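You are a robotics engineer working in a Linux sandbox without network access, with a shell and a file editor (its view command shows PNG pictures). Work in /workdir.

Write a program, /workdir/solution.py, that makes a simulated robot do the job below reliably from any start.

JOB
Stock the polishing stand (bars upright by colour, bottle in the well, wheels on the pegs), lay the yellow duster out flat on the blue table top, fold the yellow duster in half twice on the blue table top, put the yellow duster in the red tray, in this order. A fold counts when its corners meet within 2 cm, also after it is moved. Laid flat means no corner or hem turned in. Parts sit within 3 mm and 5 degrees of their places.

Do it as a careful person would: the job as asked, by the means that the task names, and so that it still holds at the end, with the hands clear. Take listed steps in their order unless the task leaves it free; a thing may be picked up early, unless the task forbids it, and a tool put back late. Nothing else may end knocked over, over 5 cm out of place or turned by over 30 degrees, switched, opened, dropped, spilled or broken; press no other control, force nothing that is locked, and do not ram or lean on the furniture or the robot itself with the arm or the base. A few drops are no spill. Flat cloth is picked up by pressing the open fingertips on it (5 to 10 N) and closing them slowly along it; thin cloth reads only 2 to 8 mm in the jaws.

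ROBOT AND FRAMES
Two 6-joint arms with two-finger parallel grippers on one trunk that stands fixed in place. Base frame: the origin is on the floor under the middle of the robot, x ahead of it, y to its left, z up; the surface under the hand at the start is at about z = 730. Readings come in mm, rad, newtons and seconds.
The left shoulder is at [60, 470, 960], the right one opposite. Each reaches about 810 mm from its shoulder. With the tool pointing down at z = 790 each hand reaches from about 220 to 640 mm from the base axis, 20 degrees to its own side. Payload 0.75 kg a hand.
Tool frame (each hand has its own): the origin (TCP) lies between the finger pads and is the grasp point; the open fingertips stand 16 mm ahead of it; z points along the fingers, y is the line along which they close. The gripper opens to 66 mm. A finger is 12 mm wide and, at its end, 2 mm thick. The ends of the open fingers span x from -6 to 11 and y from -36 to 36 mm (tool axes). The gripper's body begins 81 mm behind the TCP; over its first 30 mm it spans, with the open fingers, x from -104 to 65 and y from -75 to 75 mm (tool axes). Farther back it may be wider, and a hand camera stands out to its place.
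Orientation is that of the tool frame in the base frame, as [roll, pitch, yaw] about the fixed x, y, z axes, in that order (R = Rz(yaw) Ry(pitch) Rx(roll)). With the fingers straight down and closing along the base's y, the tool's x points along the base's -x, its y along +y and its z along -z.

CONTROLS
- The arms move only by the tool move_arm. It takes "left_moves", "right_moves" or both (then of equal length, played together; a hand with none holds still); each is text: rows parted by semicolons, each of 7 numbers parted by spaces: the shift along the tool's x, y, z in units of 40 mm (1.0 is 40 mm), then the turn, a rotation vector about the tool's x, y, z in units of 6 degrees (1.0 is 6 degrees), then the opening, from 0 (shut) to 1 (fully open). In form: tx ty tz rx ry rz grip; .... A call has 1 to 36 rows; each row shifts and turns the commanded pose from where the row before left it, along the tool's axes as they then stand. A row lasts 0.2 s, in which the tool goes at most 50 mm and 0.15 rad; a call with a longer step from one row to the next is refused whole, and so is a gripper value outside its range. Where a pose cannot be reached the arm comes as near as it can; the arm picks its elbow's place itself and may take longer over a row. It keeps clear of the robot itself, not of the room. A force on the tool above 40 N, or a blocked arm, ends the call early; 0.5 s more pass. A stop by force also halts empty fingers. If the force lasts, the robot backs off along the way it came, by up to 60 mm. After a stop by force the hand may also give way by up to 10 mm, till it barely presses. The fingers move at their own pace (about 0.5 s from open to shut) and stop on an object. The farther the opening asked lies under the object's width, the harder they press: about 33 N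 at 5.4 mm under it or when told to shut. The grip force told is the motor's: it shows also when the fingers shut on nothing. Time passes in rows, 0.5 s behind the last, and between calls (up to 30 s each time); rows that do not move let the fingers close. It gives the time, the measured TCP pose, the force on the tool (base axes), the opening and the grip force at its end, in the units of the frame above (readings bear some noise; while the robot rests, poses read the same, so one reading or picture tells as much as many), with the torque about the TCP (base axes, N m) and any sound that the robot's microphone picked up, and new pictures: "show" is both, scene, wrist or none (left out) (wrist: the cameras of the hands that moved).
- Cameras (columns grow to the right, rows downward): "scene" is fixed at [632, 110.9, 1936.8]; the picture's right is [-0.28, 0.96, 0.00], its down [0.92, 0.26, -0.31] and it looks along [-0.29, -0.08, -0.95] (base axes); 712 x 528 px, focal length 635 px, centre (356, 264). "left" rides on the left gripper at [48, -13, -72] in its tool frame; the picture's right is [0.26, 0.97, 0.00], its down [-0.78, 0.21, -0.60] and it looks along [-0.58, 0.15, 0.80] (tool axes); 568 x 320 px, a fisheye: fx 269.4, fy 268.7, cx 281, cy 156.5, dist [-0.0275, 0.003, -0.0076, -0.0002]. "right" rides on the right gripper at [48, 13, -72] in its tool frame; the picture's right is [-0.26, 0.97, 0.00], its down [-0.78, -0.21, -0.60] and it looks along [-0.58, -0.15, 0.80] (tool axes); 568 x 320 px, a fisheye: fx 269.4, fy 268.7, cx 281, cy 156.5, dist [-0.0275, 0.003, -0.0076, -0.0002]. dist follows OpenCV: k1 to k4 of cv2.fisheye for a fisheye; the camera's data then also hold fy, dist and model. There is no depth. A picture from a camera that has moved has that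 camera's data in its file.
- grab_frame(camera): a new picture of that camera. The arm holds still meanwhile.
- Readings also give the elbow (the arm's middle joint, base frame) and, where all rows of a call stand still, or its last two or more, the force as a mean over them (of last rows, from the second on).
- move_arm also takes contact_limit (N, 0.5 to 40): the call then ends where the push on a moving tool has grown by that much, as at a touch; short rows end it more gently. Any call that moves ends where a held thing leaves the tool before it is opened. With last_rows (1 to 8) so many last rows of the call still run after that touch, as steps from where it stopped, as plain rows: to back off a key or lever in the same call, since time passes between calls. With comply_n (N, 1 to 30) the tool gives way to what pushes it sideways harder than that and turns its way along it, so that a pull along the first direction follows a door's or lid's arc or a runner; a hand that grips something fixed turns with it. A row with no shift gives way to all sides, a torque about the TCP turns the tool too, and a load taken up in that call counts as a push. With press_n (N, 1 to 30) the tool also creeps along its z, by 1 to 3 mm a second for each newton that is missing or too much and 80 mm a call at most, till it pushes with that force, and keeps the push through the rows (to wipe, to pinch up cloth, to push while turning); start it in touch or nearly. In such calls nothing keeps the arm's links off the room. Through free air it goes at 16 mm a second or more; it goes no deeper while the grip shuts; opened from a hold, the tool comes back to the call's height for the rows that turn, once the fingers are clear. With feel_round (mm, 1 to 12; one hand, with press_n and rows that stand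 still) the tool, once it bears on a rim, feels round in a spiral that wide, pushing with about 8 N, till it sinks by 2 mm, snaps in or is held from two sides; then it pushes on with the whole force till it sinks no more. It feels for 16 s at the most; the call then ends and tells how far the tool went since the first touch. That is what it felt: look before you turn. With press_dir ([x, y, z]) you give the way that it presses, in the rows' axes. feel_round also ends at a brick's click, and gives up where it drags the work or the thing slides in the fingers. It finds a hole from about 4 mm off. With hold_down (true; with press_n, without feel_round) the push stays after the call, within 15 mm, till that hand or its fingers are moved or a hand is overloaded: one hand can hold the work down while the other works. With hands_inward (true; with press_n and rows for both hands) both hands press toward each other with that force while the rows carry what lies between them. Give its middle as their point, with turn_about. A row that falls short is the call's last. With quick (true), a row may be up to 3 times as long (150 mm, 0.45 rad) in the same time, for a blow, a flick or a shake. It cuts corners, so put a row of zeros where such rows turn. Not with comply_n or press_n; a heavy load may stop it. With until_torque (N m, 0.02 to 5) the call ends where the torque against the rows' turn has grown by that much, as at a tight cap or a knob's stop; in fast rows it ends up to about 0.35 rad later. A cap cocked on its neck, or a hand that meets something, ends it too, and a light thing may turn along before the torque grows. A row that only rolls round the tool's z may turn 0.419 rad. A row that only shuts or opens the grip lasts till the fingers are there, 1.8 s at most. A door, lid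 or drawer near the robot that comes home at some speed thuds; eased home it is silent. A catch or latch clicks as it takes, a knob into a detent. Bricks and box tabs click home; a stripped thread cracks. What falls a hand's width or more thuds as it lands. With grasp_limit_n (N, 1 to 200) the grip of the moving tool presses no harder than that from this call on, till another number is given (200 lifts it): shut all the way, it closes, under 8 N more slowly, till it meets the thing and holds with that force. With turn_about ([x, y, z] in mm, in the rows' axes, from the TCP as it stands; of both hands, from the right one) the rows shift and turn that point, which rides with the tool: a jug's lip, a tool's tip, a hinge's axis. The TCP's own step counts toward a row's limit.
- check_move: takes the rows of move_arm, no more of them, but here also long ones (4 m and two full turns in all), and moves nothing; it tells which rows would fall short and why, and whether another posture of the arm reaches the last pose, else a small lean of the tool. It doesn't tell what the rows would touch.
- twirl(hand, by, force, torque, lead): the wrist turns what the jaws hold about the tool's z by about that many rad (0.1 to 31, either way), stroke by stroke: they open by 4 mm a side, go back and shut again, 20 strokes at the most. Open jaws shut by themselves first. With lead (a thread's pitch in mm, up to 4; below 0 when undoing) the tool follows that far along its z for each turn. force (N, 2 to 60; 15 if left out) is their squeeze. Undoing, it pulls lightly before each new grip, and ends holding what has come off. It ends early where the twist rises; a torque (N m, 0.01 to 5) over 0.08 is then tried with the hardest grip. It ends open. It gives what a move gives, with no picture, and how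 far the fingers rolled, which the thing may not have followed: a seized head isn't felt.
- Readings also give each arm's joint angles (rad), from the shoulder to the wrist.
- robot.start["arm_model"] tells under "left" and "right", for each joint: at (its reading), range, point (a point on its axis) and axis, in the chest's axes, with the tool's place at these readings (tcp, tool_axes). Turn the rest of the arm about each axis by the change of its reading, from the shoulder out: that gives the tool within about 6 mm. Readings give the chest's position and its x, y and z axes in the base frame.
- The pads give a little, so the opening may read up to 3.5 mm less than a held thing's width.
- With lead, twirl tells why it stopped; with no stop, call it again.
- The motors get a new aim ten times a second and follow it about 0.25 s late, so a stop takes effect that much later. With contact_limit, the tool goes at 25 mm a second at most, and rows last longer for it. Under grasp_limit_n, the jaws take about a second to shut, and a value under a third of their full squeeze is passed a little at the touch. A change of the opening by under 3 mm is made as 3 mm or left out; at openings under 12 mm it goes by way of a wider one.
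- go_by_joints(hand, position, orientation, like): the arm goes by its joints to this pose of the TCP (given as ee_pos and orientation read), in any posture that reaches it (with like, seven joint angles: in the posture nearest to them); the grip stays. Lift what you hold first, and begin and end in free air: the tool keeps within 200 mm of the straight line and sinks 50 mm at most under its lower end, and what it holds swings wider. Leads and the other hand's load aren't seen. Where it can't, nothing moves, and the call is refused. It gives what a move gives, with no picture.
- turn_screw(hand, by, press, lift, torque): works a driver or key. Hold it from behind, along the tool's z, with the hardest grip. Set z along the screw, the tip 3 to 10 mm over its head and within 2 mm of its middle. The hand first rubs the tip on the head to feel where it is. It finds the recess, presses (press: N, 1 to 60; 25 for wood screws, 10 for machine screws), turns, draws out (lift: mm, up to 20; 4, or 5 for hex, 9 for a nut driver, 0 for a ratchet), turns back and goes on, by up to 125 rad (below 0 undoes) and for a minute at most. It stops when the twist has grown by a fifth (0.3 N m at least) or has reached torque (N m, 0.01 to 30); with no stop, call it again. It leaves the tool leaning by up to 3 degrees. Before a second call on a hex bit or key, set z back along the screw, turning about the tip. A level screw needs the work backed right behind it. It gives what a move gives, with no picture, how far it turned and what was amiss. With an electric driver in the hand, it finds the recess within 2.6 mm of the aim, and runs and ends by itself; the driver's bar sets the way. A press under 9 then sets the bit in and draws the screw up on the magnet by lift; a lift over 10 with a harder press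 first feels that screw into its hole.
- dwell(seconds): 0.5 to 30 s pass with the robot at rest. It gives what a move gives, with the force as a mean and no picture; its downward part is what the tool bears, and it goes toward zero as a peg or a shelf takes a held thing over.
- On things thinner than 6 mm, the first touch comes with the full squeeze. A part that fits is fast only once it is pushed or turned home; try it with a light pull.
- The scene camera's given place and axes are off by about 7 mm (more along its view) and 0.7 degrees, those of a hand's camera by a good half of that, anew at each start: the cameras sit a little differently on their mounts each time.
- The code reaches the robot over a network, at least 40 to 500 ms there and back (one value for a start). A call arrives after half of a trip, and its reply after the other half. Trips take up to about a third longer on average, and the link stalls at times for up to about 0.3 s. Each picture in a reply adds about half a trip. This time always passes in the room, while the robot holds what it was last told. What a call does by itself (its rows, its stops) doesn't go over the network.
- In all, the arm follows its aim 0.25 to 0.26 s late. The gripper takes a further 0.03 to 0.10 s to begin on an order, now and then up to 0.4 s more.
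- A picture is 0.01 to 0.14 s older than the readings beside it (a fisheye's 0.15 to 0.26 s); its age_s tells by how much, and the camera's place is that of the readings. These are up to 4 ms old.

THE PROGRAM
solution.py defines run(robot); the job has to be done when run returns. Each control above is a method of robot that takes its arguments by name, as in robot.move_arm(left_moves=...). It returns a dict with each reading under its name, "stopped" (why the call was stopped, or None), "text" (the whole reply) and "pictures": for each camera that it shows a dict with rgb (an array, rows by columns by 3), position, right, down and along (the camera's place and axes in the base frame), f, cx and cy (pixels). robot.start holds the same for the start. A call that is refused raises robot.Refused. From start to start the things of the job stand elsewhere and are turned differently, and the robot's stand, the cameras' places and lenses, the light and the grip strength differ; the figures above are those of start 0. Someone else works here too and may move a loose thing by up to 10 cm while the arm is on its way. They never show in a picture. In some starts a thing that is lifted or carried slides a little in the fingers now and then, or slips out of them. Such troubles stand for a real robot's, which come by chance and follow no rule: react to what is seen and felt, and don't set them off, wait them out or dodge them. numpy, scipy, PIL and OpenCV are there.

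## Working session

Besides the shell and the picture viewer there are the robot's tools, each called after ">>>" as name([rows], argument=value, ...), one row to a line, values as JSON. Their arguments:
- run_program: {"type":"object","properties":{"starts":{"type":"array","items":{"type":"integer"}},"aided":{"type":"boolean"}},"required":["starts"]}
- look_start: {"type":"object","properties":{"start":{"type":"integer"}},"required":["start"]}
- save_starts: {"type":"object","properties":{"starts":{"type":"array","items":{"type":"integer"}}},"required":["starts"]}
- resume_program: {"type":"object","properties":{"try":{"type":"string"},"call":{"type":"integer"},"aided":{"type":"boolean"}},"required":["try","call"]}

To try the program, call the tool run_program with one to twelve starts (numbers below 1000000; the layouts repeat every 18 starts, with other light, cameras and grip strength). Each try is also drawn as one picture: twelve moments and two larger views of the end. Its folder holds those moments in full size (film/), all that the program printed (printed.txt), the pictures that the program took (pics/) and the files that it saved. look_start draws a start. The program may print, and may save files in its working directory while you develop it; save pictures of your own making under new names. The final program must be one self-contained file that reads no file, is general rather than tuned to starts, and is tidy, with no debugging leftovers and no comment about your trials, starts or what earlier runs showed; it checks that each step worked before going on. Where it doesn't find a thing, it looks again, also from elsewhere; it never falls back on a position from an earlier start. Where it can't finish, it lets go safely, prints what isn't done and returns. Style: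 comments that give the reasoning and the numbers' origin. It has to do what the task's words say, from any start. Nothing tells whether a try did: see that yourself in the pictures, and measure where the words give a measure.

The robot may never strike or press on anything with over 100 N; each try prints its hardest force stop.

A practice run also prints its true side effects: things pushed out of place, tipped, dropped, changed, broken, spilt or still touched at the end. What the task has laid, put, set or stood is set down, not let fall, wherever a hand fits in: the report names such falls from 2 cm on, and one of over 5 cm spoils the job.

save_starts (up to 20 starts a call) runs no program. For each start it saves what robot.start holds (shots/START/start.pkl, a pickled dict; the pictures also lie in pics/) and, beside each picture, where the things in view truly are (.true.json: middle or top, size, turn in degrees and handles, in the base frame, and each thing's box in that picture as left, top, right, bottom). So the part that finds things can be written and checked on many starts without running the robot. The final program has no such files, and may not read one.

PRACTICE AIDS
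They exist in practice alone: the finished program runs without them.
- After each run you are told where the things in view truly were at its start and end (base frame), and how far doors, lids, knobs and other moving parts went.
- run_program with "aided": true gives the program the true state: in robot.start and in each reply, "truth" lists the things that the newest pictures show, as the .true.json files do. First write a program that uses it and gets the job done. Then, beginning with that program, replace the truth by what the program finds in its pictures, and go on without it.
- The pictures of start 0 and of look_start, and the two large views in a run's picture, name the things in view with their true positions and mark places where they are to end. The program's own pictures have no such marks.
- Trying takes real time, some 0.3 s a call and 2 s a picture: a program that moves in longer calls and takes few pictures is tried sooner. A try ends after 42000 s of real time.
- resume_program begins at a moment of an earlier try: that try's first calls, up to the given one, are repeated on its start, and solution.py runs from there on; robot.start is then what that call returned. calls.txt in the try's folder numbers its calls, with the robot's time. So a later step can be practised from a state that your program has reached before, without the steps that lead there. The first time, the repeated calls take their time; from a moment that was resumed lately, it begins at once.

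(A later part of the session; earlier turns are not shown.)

```bash
cd /workdir; cut -c1-200 runs/175_start228/out.txt; cat > dev/t173.py <<'E'
from off import *
import re
d=sorted(glob.glob('/workdir/runs/%s_*'%sys.argv[1]))[0]
ns=[(int(m.group(1)),m.group(2)) for l in open(d+'/out.txt') for m in [re.match(r'\[(\d+) .*?\]   (open|shut|far|mid\w*) w',l)] if m]
ims=[cv2.resize(img(load(d+'/v%03d.pkl'%n))[70:250,170:390],None,fx=2,fy=2,interpolation=cv2.INTER_CUBIC) for n,_ in ns]
show(ims,3,1,['%d %s'%x for x in ns])
E
cd dev; python3 t173.py 175; python3 - <<'E'
import numpy as np
np.set_printoptions(suppress=True,precision=1,linewidth=200)
r=np.load('/tmp/eye.npy'); out=r[:,4:6]; tip=r[:,6:9]; base=r[:,9:12]; a=r[:,12:15]
e1=tip[:,2]-a[:,2]; e2=tip[:,2]-base[:,2]+731-a[:,2]
print(len(r),'plain',np.percentile(e1,[2,10,50,90,98]),'ref',np.percentile(e2,[2,10,50,90,98]))
for nm,s in dict(NL=(-1,1),NR=(-1,-1),FL=(1,1),FR=(1,-1)).items():
  for L in (1,0):
    m=(out@s>1.1)&(r[:,2]==L)
    if m.sum(): print(nm,L,m.sum(),'e1',np.percentile(e1[m],[10,50,90]),'e2',np.percentile(e2[m],[10,50,90]),'base z',np.percentile(base[m,2]-731,[10,50,90]))
E
cat /tmp/t172.log | tail -3
```

```text
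[0 0s 346w] resumed /workdir/runs/170_start228/ck218.pkl 0.53
[219 0s 347w] start CLOTH [[271, -121, 8], [273, 161, 14], [549, 177, 1], [551, -118, 8]] top 14.00 open 0.96
[223 456s 354w] EYE tip [266.  154.5   2.9] base [250.7 149.3 -18.4] true [273. 161.  14.] in 7.50
[225 460s 359w] STOP stopped in row 1 (left hand): the force on the tool passed its limit a
[228 461s 362w]   open w 32.5 tips [269.2 130.   -0.9] corner [275. 148.   9.] in tool [ 15.1  -7.8 -12.7]
[229 468s 374w]   shut 5.0 [ 6.7 -8.3 12.5] pitch 27
[230 468s 374w]   shut w 5.0 tips [269.8 129.3  -0.8] corner [282. 143.  19.] in tool [ 14.8   0.2 -22.5]
[230 468s 374w]   clear 4 0.04
[232 471s 382w]   far w 1.7 tips [326.5  83.4  13.6] corner [333.  98.  31.] in tool [ 12.4   1.5 -20. ]
[237 480s 399w] ) for side in (1, -1) for m in [(24 < depth) & (depth < 50) & (np.abs(side * aside - depth) < 25)]]
            ~~~~~~~~~~^^^^^^^^^^^^^^^^^^^^^^^
    raise TypeError("expected non-empty vector for x")
TypeError: expected non-empty vector for x

90 plain [-2.5 -1.3  0.6  3.7 10. ] ref [-15.5  -8.4  -1.8   6.6  14.3]
NL 1 30 e1 [-1.9  0.5  4. ] e2 [-7.6 -2.1  6.8] base z [-7.7  2.4  8.4]
NR 1 20 e1 [-0.8  1.3  5.5] e2 [-4.5 -1.   8.4] base z [-5.9  3.2  7.4]
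NR 0 7 e1 [-1.6 -0.5  1. ] e2 [-2.  -0.3  4.4] base z [-3.4 -0.7  0.9]
FL 1 15 e1 [-0.9  0.5  2.7] e2 [-9.7 -3.2  3.5] base z [-0.6  4.8  9.9]
FR 1 4 e1 [-1.2  2.4  3.4] e2 [-2.3  2.2  6.3] base z [-3. -2.  3.]
FR 0 14 e1 [-0.9  0.5  3.2] e2 [-9.1 -3.7  3.8] base z [-1.9  4.1 10.4]
265 322 TypeError('expected non-empty vector for x')
265 332 TypeError('expected non-empty vector for x')
265 609 TypeError('expected non-empty vector for x')
```

View /workdir/v/a.png

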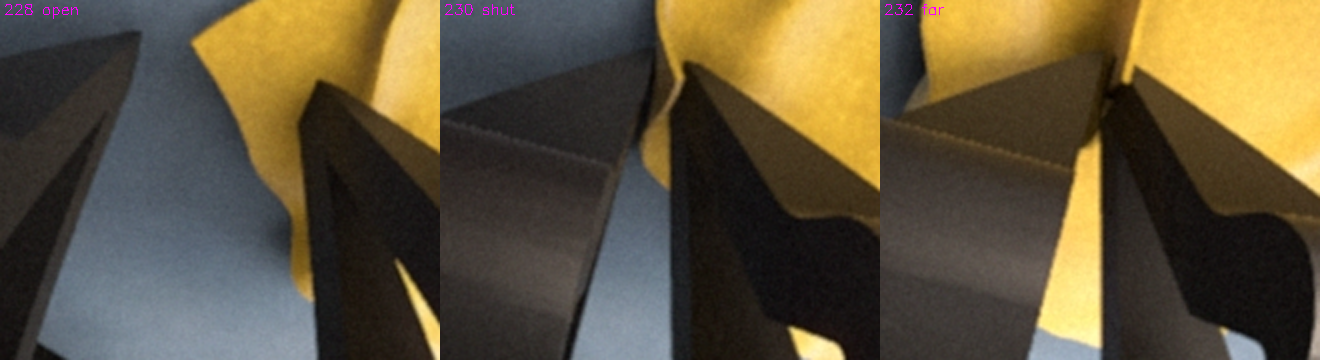

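```bash
cd /workdir && python3 - <<'E'
p='dev/main_u.py'; s=open(p).read()
a=s.index('def eye2'); b=s.index('def tru(')
s=s[:a]+'''def eye2(w, arm, pose, corner, out, look=True):
    p = w.corner_point(arm, pose, corner, out) if look else None
    if not look: w.fly(arm, eyeing(pose, out)[1], opening=SPAN); w.look(arm)
    a = np.array(true(w, 'yellow duster')[0]['own_corners']); a = a[norm(a[:, :2] - corner).argmin()]
    note('EYE', None if p is None else np.round(p - (0, 0, 730), 1), 'true', a - (0, 0, 730))
    return p, a
'''+s[b:]
s=s.replace("least=7, span=32):","least=7, span=32, look=False):").replace("inside=17,","inside=0,")
s=s.replace("    tip, base, a = eye2(w, arm, pose, corner, out)\n","    tip, a = eye2(w, arm, pose, corner, out, look); point = a if tip is None else tip\n")
s=s.replace("np.r_[base[:2] - inside * out, base[2] - 1 + z + (pose(PINCH)[2] - 735.5)] - pose(PINCH)","np.r_[point[:2] - (inside + max(25.0, FLAP ** 2 - (point[2] - 731) ** 2) ** 0.5) * out - pose(PINCH)[:2], z - 5.5]")
open(p,'w').write(s)
E
cat > dev/job_u.txt <<'E'
trial(w,*C['NL']); trial(w,*C['NL'],z=8); trial(w,*C['NL'],z=4); trial(w,*C['NL'],least=99,look=True)
E
./b.sh main_u; cd dev; python3 - <<'E'
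from off import *
d='/workdir/runs/175_start228/'
ims=[]
for n in (221,223):
    v=load(d+'v%03d.pkl'%n); a=np.array([t for t in v.truth if t['name']=='yellow duster'][0]['own_corners']); ims.append(dots(img(v),v.project(a),1,r=2))
show(ims,2,1,out='/workdir/v/b.png')
E
```

```text
(no output)
```

>>> resume_program(try="170_start228", call=218, aided=true)

```text
start 228: the program ran to its end; ended at 492 s after 31 calls; force stops 0; side effects: none; picture: runs/176_start228/film.png
truly, at the start (base frame, mm): compound bar middle [317.0, -146.0, 766.0], turned -97.0 degrees; compound bar middle [318.0, -277.0, 766.0], turned -119.0 degrees; compound bar middle [337.0, -82.0, 766.0], turned 106.0 degrees; felt wheel middle [254.0, -140.0, 739.0], turned -4.0 degrees; felt wheel middle [236.0, -265.0, 739.0], turned 100.0 degrees; felt wheel middle [296.0, -342.0, 739.0], turned 86.0 degrees; polish bottle middle [274.0, -411.0, 770.0], turned 124.0 degrees; yellow duster middle [437.0, 41.0, 744.0], its own corners [[463.0, 10.0, 731.0], [443.0, -96.0, 733.0], [366.0, 31.0, 746.0], [494.0, 161.0, 731.0]], 28% lying open; blue table top top [393.0, 30.0, 730.0], turned 90.0 degrees; red tray top [350.0, 325.0, 734.0], turned 90.0 degrees; red tray middle [350.0, 325.0, 742.0], turned -90.0 degrees
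truly, at the end (base frame, mm): compound bar middle [461.0, -193.0, 774.0], turned -90.0 degrees; compound bar middle [461.0, -251.0, 774.0], turned -90.0 degrees; compound bar middle [463.0, -313.0, 774.0], turned 90.0 degrees; felt wheel middle [400.0, -196.0, 747.0], turned 0.0 degrees; felt wheel middle [400.0, -280.0, 747.0], turned -105.0 degrees; felt wheel middle [400.0, -364.0, 747.0], turned 71.0 degrees; polish bottle middle [461.0, -380.0, 778.0], turned 149.0 degrees; yellow duster middle [407.0, 25.0, 732.0], its own corners [[271.0, -121.0, 738.0], [268.0, 156.0, 731.0], [549.0, 177.0, 731.0], [551.0, -118.0, 738.0]], 98% lying open; blue table top top [393.0, 30.0, 730.0], turned 90.0 degrees; red tray top [350.0, 325.0, 734.0], turned 90.0 degrees; brown spares box lid flap middle [328.0, -637.0, 731.0], turned to 0.0 degrees (shut 90.0, open 0.0); red tray middle [350.0, 325.0, 742.0], turned -90.0 degrees; brown spares box left lid wing middle [232.0, -735.0, 731.0], turned to 0.0 degrees (shut 90.0, open 0.0); brown spares box lid middle [328.0, -738.0, 731.0], turned to 0.0 degrees (shut 90.0, open 0.0); brown spares box right lid wing middle [424.0, -735.0, 731.0], turned to 0.0 degrees (shut 90.0, open 0.0); brown spares box back wall middle [328.0, -845.0, 731.0], turned to -0.0 degrees (shut 90.0, open 0.0)
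truly, parts that move: brown spares box lid flap turns from 90 (shut) to 0 (open) degrees: 0 at the start, 0 to 0 on the way, 0 at the end; brown spares box left lid wing turns from 90 (shut) to 0 (open) degrees: 0 at the start, 0 to 0 on the way, 0 at the end; brown spares box lid turns from 90 (shut) to 0 (open) degrees: 0 at the start, 0 to 0 on the way, 0 at the end; brown spares box right lid wing turns from 90 (shut) to 0 (open) degrees: 0 at the start, 0 to 0 on the way, 0 at the end; brown spares box back wall turns from 90 (shut) to 0 (open) degrees: -0 at the start, -0 to -0 on the way, -0 at the end
```

```bash
cd /workdir; grep -v EYED runs/176_start228/out.txt | cut -c1-160; cd dev; python3 t173.py 176
```

```text
[0 0s 0w] resumed /workdir/runs/170_start228/ck218.pkl 0.53
[219 0s 1w] start CLOTH [[271, -121, 8], [273, 161, 14], [549, 177, 1], [551, -118, 8]] top 14.00 open 0.96
[221 454s 6w] EYE None true [273. 161.  14.]
[224 457s 9w]   open w 31.9 tips [282.1 152.6   5.4] corner [270. 159.  17.] in tool [ -5.4 -13.2 -10.9]
[225 459s 12w]   shut 0.6 [-0.8  0.4 -1.7] pitch 27
[226 459s 13w]   shut w 0.6 tips [281.2 152.8   4.4] corner [281. 152.  14.] in tool [-2.2  0.4 -9.3]
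[226 459s 13w]   clear 9 0.05
[228 462s 19w]   far w 0.6 tips [356.1  82.   45.5] corner [352.  82.  53.] in tool [-4.   0.7 -7.5]
[233 471s 30w] EYE None true [266. 160.  14.]
[238 476s 34w]   open w 31.7 tips [275.4 150.3   9.2] corner [266. 160.  14.] in tool [ -0.1 -13.5  -4.8]
[239 478s 37w]   shut 1.9 [ 0.8 -2.   0.8] pitch 27
[240 478s 38w]   shut w 1.9 tips [275.8 149.5   9.4] corner [276. 150.  12.] in tool [ 0.1 -0.2 -2.7]
[240 478s 38w]   clear 7 0.04
[242 481s 45w]   far w 1.9 tips [350.9  81.1  46.3] corner [349.  80.  46.] in tool [-2.1 -0.6  0.3]
[247 490s 55w] EYE None true [268. 156.   1.]
[249 492s 57w] POINTED 35.39
[249 492s 57w] EYE None true [268. 156.   1.]
```

View /workdir/v/a.png

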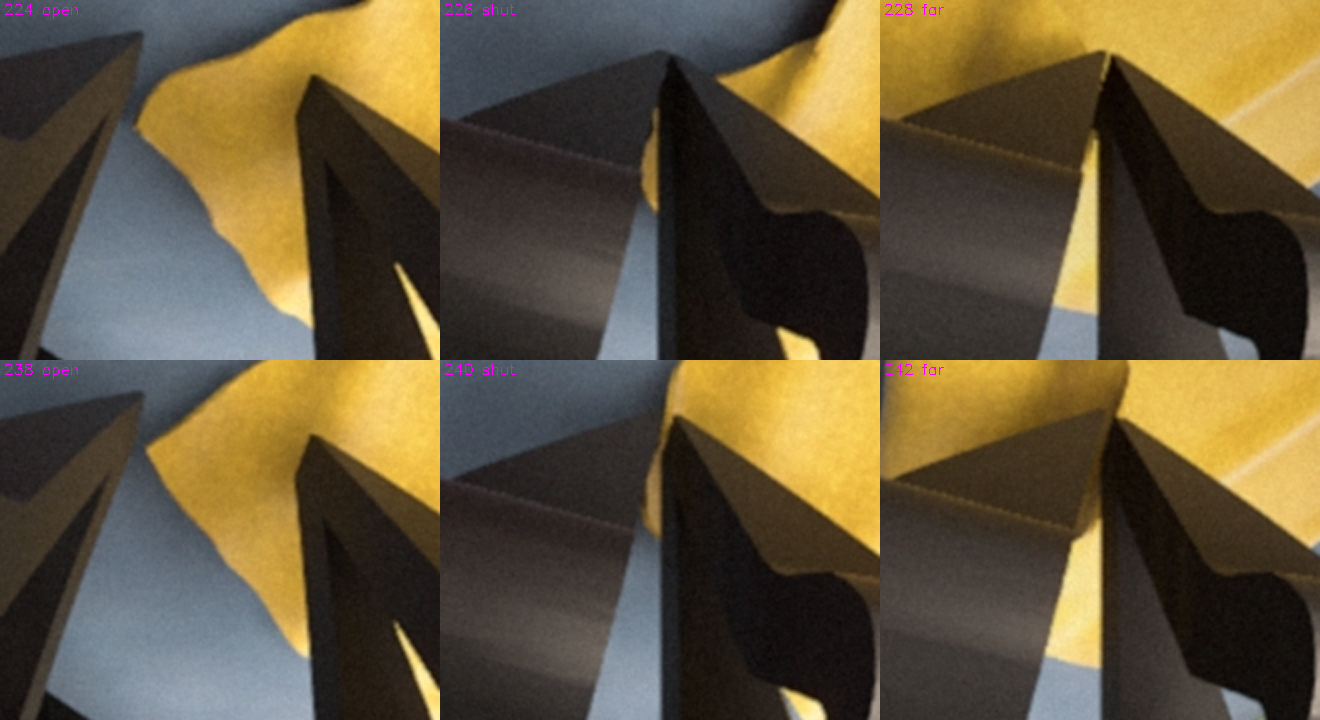

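View /workdir/v/b.png

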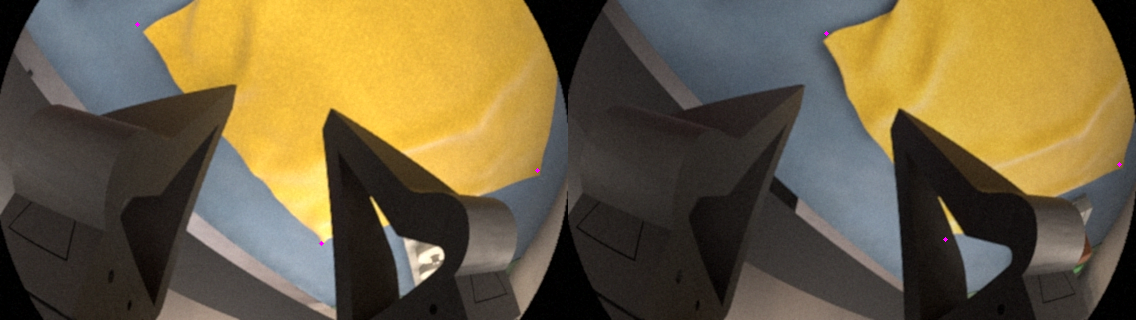

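```bash
cd /workdir && python3 - <<'E'
p='dev/main_u.py'; s=open(p).read()
s=s.replace("    grip = pose.moved(","    if z < 0: z = point[2] - 730 + z - (pose(PINCH)[2] - 735.5)\n    grip = pose.moved(")
s=s.replace("w.play({arm: path[:0:-1] + [grip]})","w.play({arm: path[:1:-1] + [grip.moved(np.r_[2 * out, 8]), grip.moved(np.r_[8 * out, 3])]})")
s=s.replace("def run(robot):","def A(u, h, p): return [(0, 9, 0), (6, 25, 0), (.33 * u, h, .3 * p), (.66 * u, h + 8, .7 * p), (u, h, p)]\ndef run(robot):")
open(p,'w').write(s)
E
cat > dev/job_u.txt <<'E'
for a in ((50,48,0),(75,48,0),(95,48,0),(110,48,0),(105,50,20)):
    note('TRY',a)
    if not trial(w,*C['NL'],z=-4,stations=A(*a),pic=False,least=4): break
trial(w,*C['NL'],least=99,look=True)
E
./b.sh main_u
```

```text
(no output)
```

>>> resume_program(try="170_start228", call=218, aided=true)

```text
start 228: the program ran to its end; ended at 541 s after 52 calls; force stops 0; side effects: none; picture: runs/177_start228/film.png
truly, at the start (base frame, mm): compound bar middle [317.0, -146.0, 766.0], turned -97.0 degrees; compound bar middle [318.0, -277.0, 766.0], turned -119.0 degrees; compound bar middle [337.0, -82.0, 766.0], turned 106.0 degrees; felt wheel middle [254.0, -140.0, 739.0], turned -4.0 degrees; felt wheel middle [236.0, -265.0, 739.0], turned 100.0 degrees; felt wheel middle [296.0, -342.0, 739.0], turned 86.0 degrees; polish bottle middle [274.0, -411.0, 770.0], turned 124.0 degrees; yellow duster middle [437.0, 41.0, 744.0], its own corners [[463.0, 10.0, 731.0], [443.0, -96.0, 733.0], [366.0, 31.0, 746.0], [494.0, 161.0, 731.0]], 28% lying open; blue table top top [393.0, 30.0, 730.0], turned 90.0 degrees; red tray top [350.0, 325.0, 734.0], turned 90.0 degrees; red tray middle [350.0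, 325.0, 742.0], turned -90.0 degrees
truly, at the end (base frame, mm): compound bar middle [461.0, -193.0, 774.0], turned -90.0 degrees; compound bar middle [461.0, -251.0, 774.0], turned -90.0 degrees; compound bar middle [463.0, -313.0, 774.0], turned 90.0 degrees; felt wheel middle [400.0, -196.0, 747.0], turned 0.0 degrees; felt wheel middle [400.0, -280.0, 747.0], turned -105.0 degrees; felt wheel middle [400.0, -364.0, 747.0], turned 71.0 degrees; polish bottle middle [461.0, -380.0, 778.0], turned 149.0 degrees; yellow duster middle [406.0, 25.0, 731.0], its own corners [[271.0, -122.0, 738.0], [265.0, 160.0, 731.0], [549.0, 177.0, 731.0], [551.0, -118.0, 738.0]], 98% lying open; blue table top top [393.0, 30.0, 730.0], turned 90.0 degrees; red tray top [350.0, 325.0, 734.0], turned 90.0 degrees; brown spares box lid flap middle [328.0, -637.0, 731.0], turned to 0.0 degrees (shut 90.0, open 0.0); red tray middle [350.0, 325.0, 742.0], turned -90.0 degrees; brown spares box left lid wing middle [232.0, -735.0, 731.0], turned to 0.0 degrees (shut 90.0, open 0.0); brown spares box lid middle [328.0, -738.0, 731.0], turned to 0.0 degrees (shut 90.0, open 0.0); brown spares box right lid wing middle [424.0, -735.0, 731.0], turned to 0.0 degrees (shut 90.0, open 0.0); brown spares box back wall middle [328.0, -845.0, 731.0], turned to -0.0 degrees (shut 90.0, open 0.0)
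truly, parts that move: brown spares box lid flap turns from 90 (shut) to 0 (open) degrees: 0 at the start, 0 to 0 on the way, 0 at the end; brown spares box left lid wing turns from 90 (shut) to 0 (open) degrees: 0 at the start, 0 to 0 on the way, 0 at the end; brown spares box lid turns from 90 (shut) to 0 (open) degrees: 0 at the start, 0 to 0 on the way, 0 at the end; brown spares box right lid wing turns from 90 (shut) to 0 (open) degrees: 0 at the start, 0 to 0 on the way, 0 at the end; brown spares box back wall turns from 90 (shut) to 0 (open) degrees: -0 at the start, -0 to -0 on the way, -0 at the end
```

```bash
cd /workdir; grep -vE "EYED|clear" runs/177_start228/out.txt | cut -c1-160
```

```text
[0 0s 0w] resumed /workdir/runs/170_start228/ck218.pkl 0.53
[219 0s 1w] start CLOTH [[271, -121, 8], [273, 161, 14], [549, 177, 1], [551, -118, 8]] top 14.00 open 0.96
[219 0s 1w] TRY (50, 48, 0)
[221 454s 6w] EYE None true [273. 161.  14.]
[226 461s 13w]   shut 1.1 [-2.2  1.  -1.6] pitch 27
[230 469s 22w] TRY (75, 48, 0)
[232 471s 25w] EYE None true [269. 161.  13.]
[235 477s 31w]   shut 1.1 [ 1.1 -0.9 -0.2] pitch 27
[239 486s 44w] TRY (95, 48, 0)
[241 488s 46w] EYE None true [269. 161.  14.]
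[245 494s 52w]   shut 1.1 [ 2.4 -0.1  1.2] pitch 27
[249 503s 64w] TRY (110, 48, 0)
[251 505s 66w] EYE None true [269. 161.  13.]
[255 512s 74w]   shut 1.1 [ 0.3  0.  -0.5] pitch 27
[259 521s 85w] TRY (105, 50, 20)
[261 523s 88w] EYE None true [268. 162.  12.]
[264 530s 96w]   shut 1.5 [-0.1  1.4 -0.5] pitch 27
[270 541s 111w] POINTED 32.09
[270 541s 111w] EYE None true [265. 160.   1.]
```

```bash
cd /workdir && cat > dev/job_u.txt <<'E'
note('TRY grip only'); trial(w,*C['NL'],z=-2,stations=[(0,12,0),(0,16,0),(3,22,0),(3,30,0)],pic=False,least=4)
for z,a in ((-4,(105,50,25)),(-2,(105,50,25)),(-2,(105,50,35))):
    note('TRY',z,a)
    if not trial(w,*C['NL'],z=z,stations=A(*a),pic=True,least=4): break
E
./b.sh main_u
```

```text
(no output)
```

>>> resume_program(try="170_start228", call=218, aided=true)

```text
start 228: the program ran to its end; ended at 517 s after 48 calls; force stops 0; side effects: none; picture: runs/178_start228/film.png
truly, at the start (base frame, mm): compound bar middle [317.0, -146.0, 766.0], turned -97.0 degrees; compound bar middle [318.0, -277.0, 766.0], turned -119.0 degrees; compound bar middle [337.0, -82.0, 766.0], turned 106.0 degrees; felt wheel middle [254.0, -140.0, 739.0], turned -4.0 degrees; felt wheel middle [236.0, -265.0, 739.0], turned 100.0 degrees; felt wheel middle [296.0, -342.0, 739.0], turned 86.0 degrees; polish bottle middle [274.0, -411.0, 770.0], turned 124.0 degrees; yellow duster middle [437.0, 41.0, 744.0], its own corners [[463.0, 10.0, 731.0], [443.0, -96.0, 733.0], [366.0, 31.0, 746.0], [494.0, 161.0, 731.0]], 28% lying open; blue table top top [393.0, 30.0, 730.0], turned 90.0 degrees; red tray top [350.0, 325.0, 734.0], turned 90.0 degrees; red tray middle [350.0, 325.0, 742.0], turned -90.0 degrees
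truly, at the end (base frame, mm): compound bar middle [461.0, -193.0, 774.0], turned -90.0 degrees; compound bar middle [461.0, -251.0, 774.0], turned -90.0 degrees; compound bar middle [463.0, -313.0, 774.0], turned 90.0 degrees; felt wheel middle [400.0, -196.0, 747.0], turned 0.0 degrees; felt wheel middle [400.0, -280.0, 747.0], turned -105.0 degrees; felt wheel middle [400.0, -364.0, 747.0], turned 71.0 degrees; polish bottle middle [461.0, -380.0, 778.0], turned 149.0 degrees; yellow duster middle [409.0, 23.0, 732.0], its own corners [[271.0, -121.0, 738.0], [358.0, 80.0, 735.0], [549.0, 177.0, 731.0], [551.0, -118.0, 738.0]], 92% lying open; blue table top top [393.0, 30.0, 730.0], turned 90.0 degrees; brown spares box lid flap middle [328.0, -637.0, 731.0], turned to 0.0 degrees (shut 90.0, open 0.0); red tray middle [350.0, 325.0, 742.0], turned -90.0 degrees; brown spares box left lid wing middle [232.0, -735.0, 731.0], turned to 0.0 degrees (shut 90.0, open 0.0); brown spares box lid middle [328.0, -738.0, 731.0], turned to 0.0 degrees (shut 90.0, open 0.0); brown spares box right lid wing middle [424.0, -735.0, 731.0], turned to 0.0 degrees (shut 90.0, open 0.0); brown spares box back wall middle [328.0, -845.0, 731.0], turned to -0.0 degrees (shut 90.0, open 0.0); brown spares box left back ear middle [222.0, -845.0, 731.0], turned to 0.0 degrees (shut 90.0, open 0.0)
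truly, parts that move: brown spares box lid flap turns from 90 (shut) to 0 (open) degrees: 0 at the start, 0 to 0 on the way, 0 at the end; brown spares box left lid wing turns from 90 (shut) to 0 (open) degrees: 0 at the start, 0 to 0 on the way, 0 at the end; brown spares box lid turns from 90 (shut) to 0 (open) degrees: 0 at the start, 0 to 0 on the way, 0 at the end; brown spares box right lid wing turns from 90 (shut) to 0 (open) degrees: 0 at the start, 0 to 0 on the way, 0 at the end; brown spares box back wall turns from 90 (shut) to 0 (open) degrees: -0 at the start, -0 to -0 on the way, -0 at the end; brown spares box left back ear turns from 90 (shut) to 0 (open) degrees: 0 at the start, 0 to 0 on the way, 0 at the end
```

```bash
cd /workdir; grep -vE "EYED|clear" runs/178_start228/out.txt | cut -c1-160; cd dev; python3 t173.py 178
```

```text
[0 0s 0w] resumed /workdir/runs/170_start228/ck218.pkl 0.53
[219 0s 1w] start CLOTH [[271, -121, 8], [273, 161, 14], [549, 177, 1], [551, -118, 8]] top 14.00 open 0.96
[219 0s 1w] TRY grip only
[221 454s 6w] EYE None true [273. 161.  14.]
[226 461s 10w]   shut 0.0 [ 1.4 -2.8  2.7] pitch 27
[230 467s 13w] TRY -4 (105, 50, 25)
[232 469s 15w] EYE None true [273. 161.  14.]
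[237 474s 19w]   open w 31.9 tips [281.6 153.4   9.4] corner [273. 161.  14.] in tool [ -1.1 -11.4  -4.4]
[238 476s 22w]   shut 1.1 [ 0.8 -0.4  0. ] pitch 27
[239 476s 22w]   shut w 1.1 tips [282.9 152.1  10. ] corner [283. 152.  15.] in tool [-0.8  0.1 -4.9]
[241 479s 28w]   far w 1.1 tips [356.5  82.2  44.2] corner [354.  81.  47.] in tool [-3.   0.3 -2.5]
[244 485s 35w] TRY -2 (105, 50, 25)
[246 487s 37w] EYE None true [266. 162.  13.]
[248 490s 39w]   open w 32.1 tips [275.7 152.1  11.4] corner [266. 162.  13.] in tool [  0.2 -13.8  -1.6]
[249 492s 41w]   shut 0.0 [-0.4 -2.9 -0. ] pitch 27
[250 492s 42w]   shut w 0.0 tips [275.4 149.9  11. ] corner [266. 162.  12.] in tool [  2.2 -15.1  -1.5]
[252 495s 44w]   far w 0.0 tips [349.8  84.   46.3] corner [266. 162.  12.] in tool [  -4.4 -118.4  -15.5]
[255 502s 46w] TRY -2 (105, 50, 35)
[257 504s 49w] EYE None true [266. 162.  12.]
[259 507s 51w]   open w 31.9 tips [276.4 152.3   9.7] corner [266. 162.  12.] in tool [ -0.5 -14.2  -2.3]
[260 509s 55w]   shut 1.5 [ 1.  -1.  -0.8] pitch 27
[261 509s 55w]   shut w 1.5 tips [277.4 151.2   9.2] corner [277. 151.  12.] in tool [-0.8 -0.1 -2.7]
[263 513s 60w]   far w 1.5 tips [339.1  70.2  50. ] corner [336.  66.  52.] in tool [-5.1  2.1 -0.1]
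[264 514s 62w] TEXT left hand out of reach, approached as far as the arm can: row 1 (row 1: joint 6 at its end (1 is at the shoulder); short by 10.0 mm and 0.05
```

View /workdir/v/a.png

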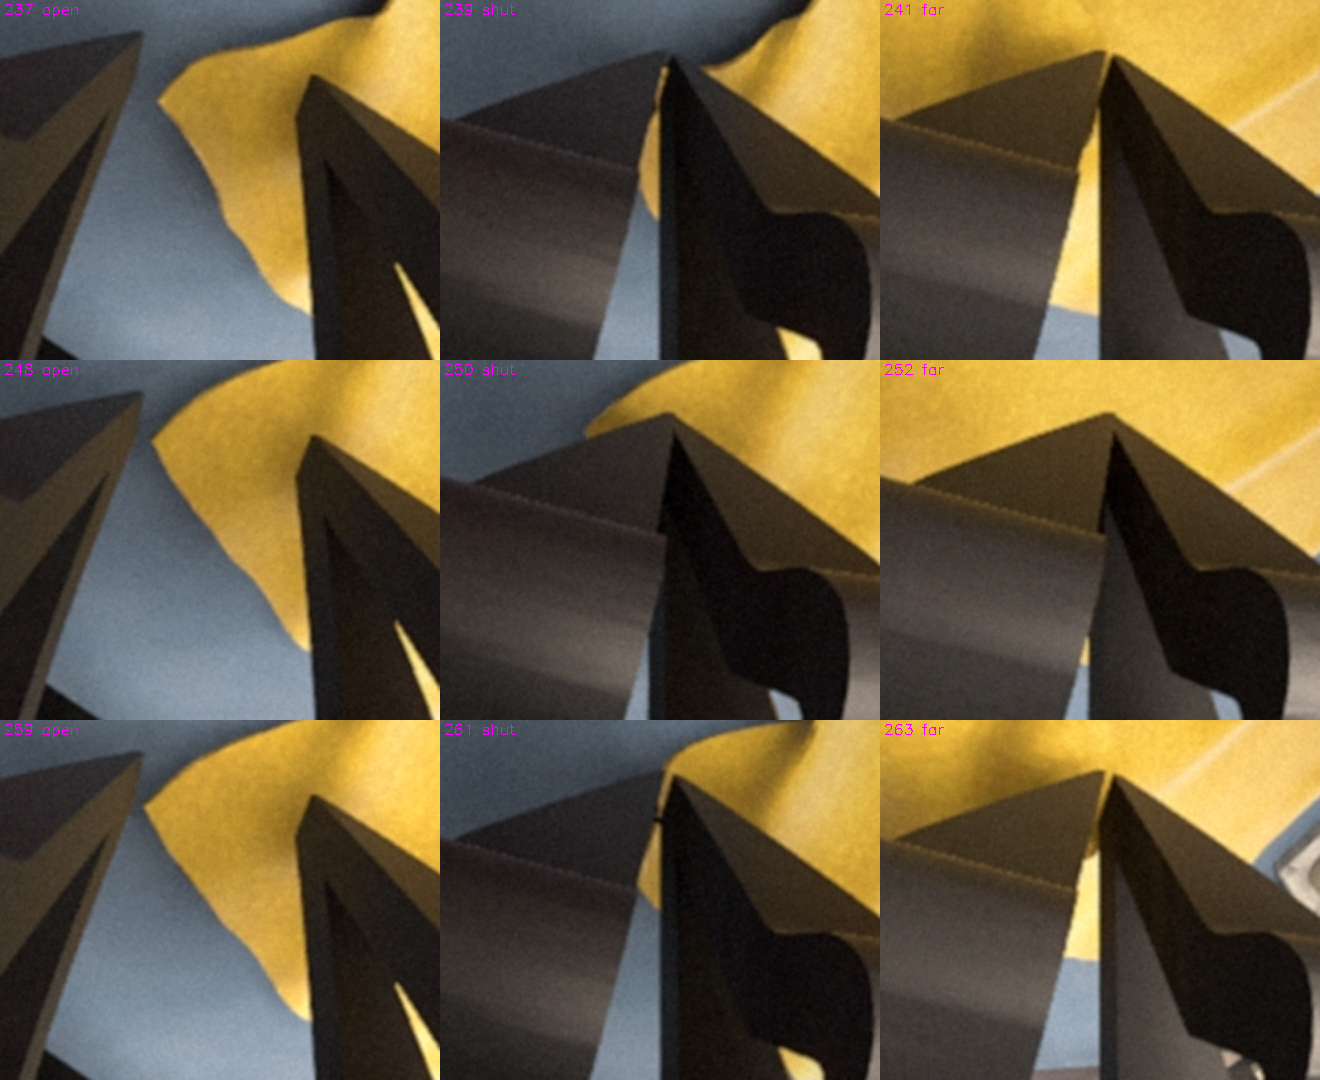

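```bash
cd /workdir && ls src /tmp/src_173 && wc -l src/* && diff -rq src /tmp/src_173; cat dev/main_f.py; cat b.sh
```

```text
/tmp/src_173:
00_head.py
10_arm.py
20_vision.py
30_world.py
40_parts.py
45_room.py
50_stock.py
55_cloth.py
60_hands.py
70_duster.py
80_fold.py
90_job.py

src:
00_head.py
10_arm.py
20_vision.py
30_world.py
40_parts.py
45_room.py
50_stock.py
55_cloth.py
60_hands.py
70_duster.py
80_fold.py
90_job.py
   104 src/00_head.py
   237 src/10_arm.py
   219 src/20_vision.py
   313 src/30_world.py
   218 src/40_parts.py
    78 src/45_room.py
   365 src/50_stock.py
   253 src/55_cloth.py
   265 src/60_hands.py
   486 src/70_duster.py
   294 src/80_fold.py
    47 src/90_job.py
  2879 total
Files src/70_duster.py and /tmp/src_173/70_duster.py differ
Files src/80_fold.py and /tmp/src_173/80_fold.py differ
LIMIT = 36 * 60
_next = Spreader.next_move
class Timeout(Exception): pass
def _limited(self, *a):
    if time.time() - _STATE['w0'] > LIMIT: raise Timeout
    return _next(self, *a)
Spreader.next_move = _limited
_unfold = Folder.unfold
def _unfold2(self):
    if time.time() - _STATE['w0'] > LIMIT: raise Timeout
    return _unfold(self)
Folder.unfold = _unfold2
_run, _attempt = run, Worker.attempt
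def _noted(self, work, words):
    ok = _attempt(self, work, words); note('DONE' if ok else 'UNDONE', words); checkpoint(self)
    return ok
Worker.attempt = _noted
def run(robot):
    try:
        _run(Spy(robot))
    except Exception:
        note(traceback.format_exc())
#!/bin/sh
cat dev/exp.py dev/folds.py dev/$1.py > /tmp/main.py && python3 build.py /tmp/main.py
```

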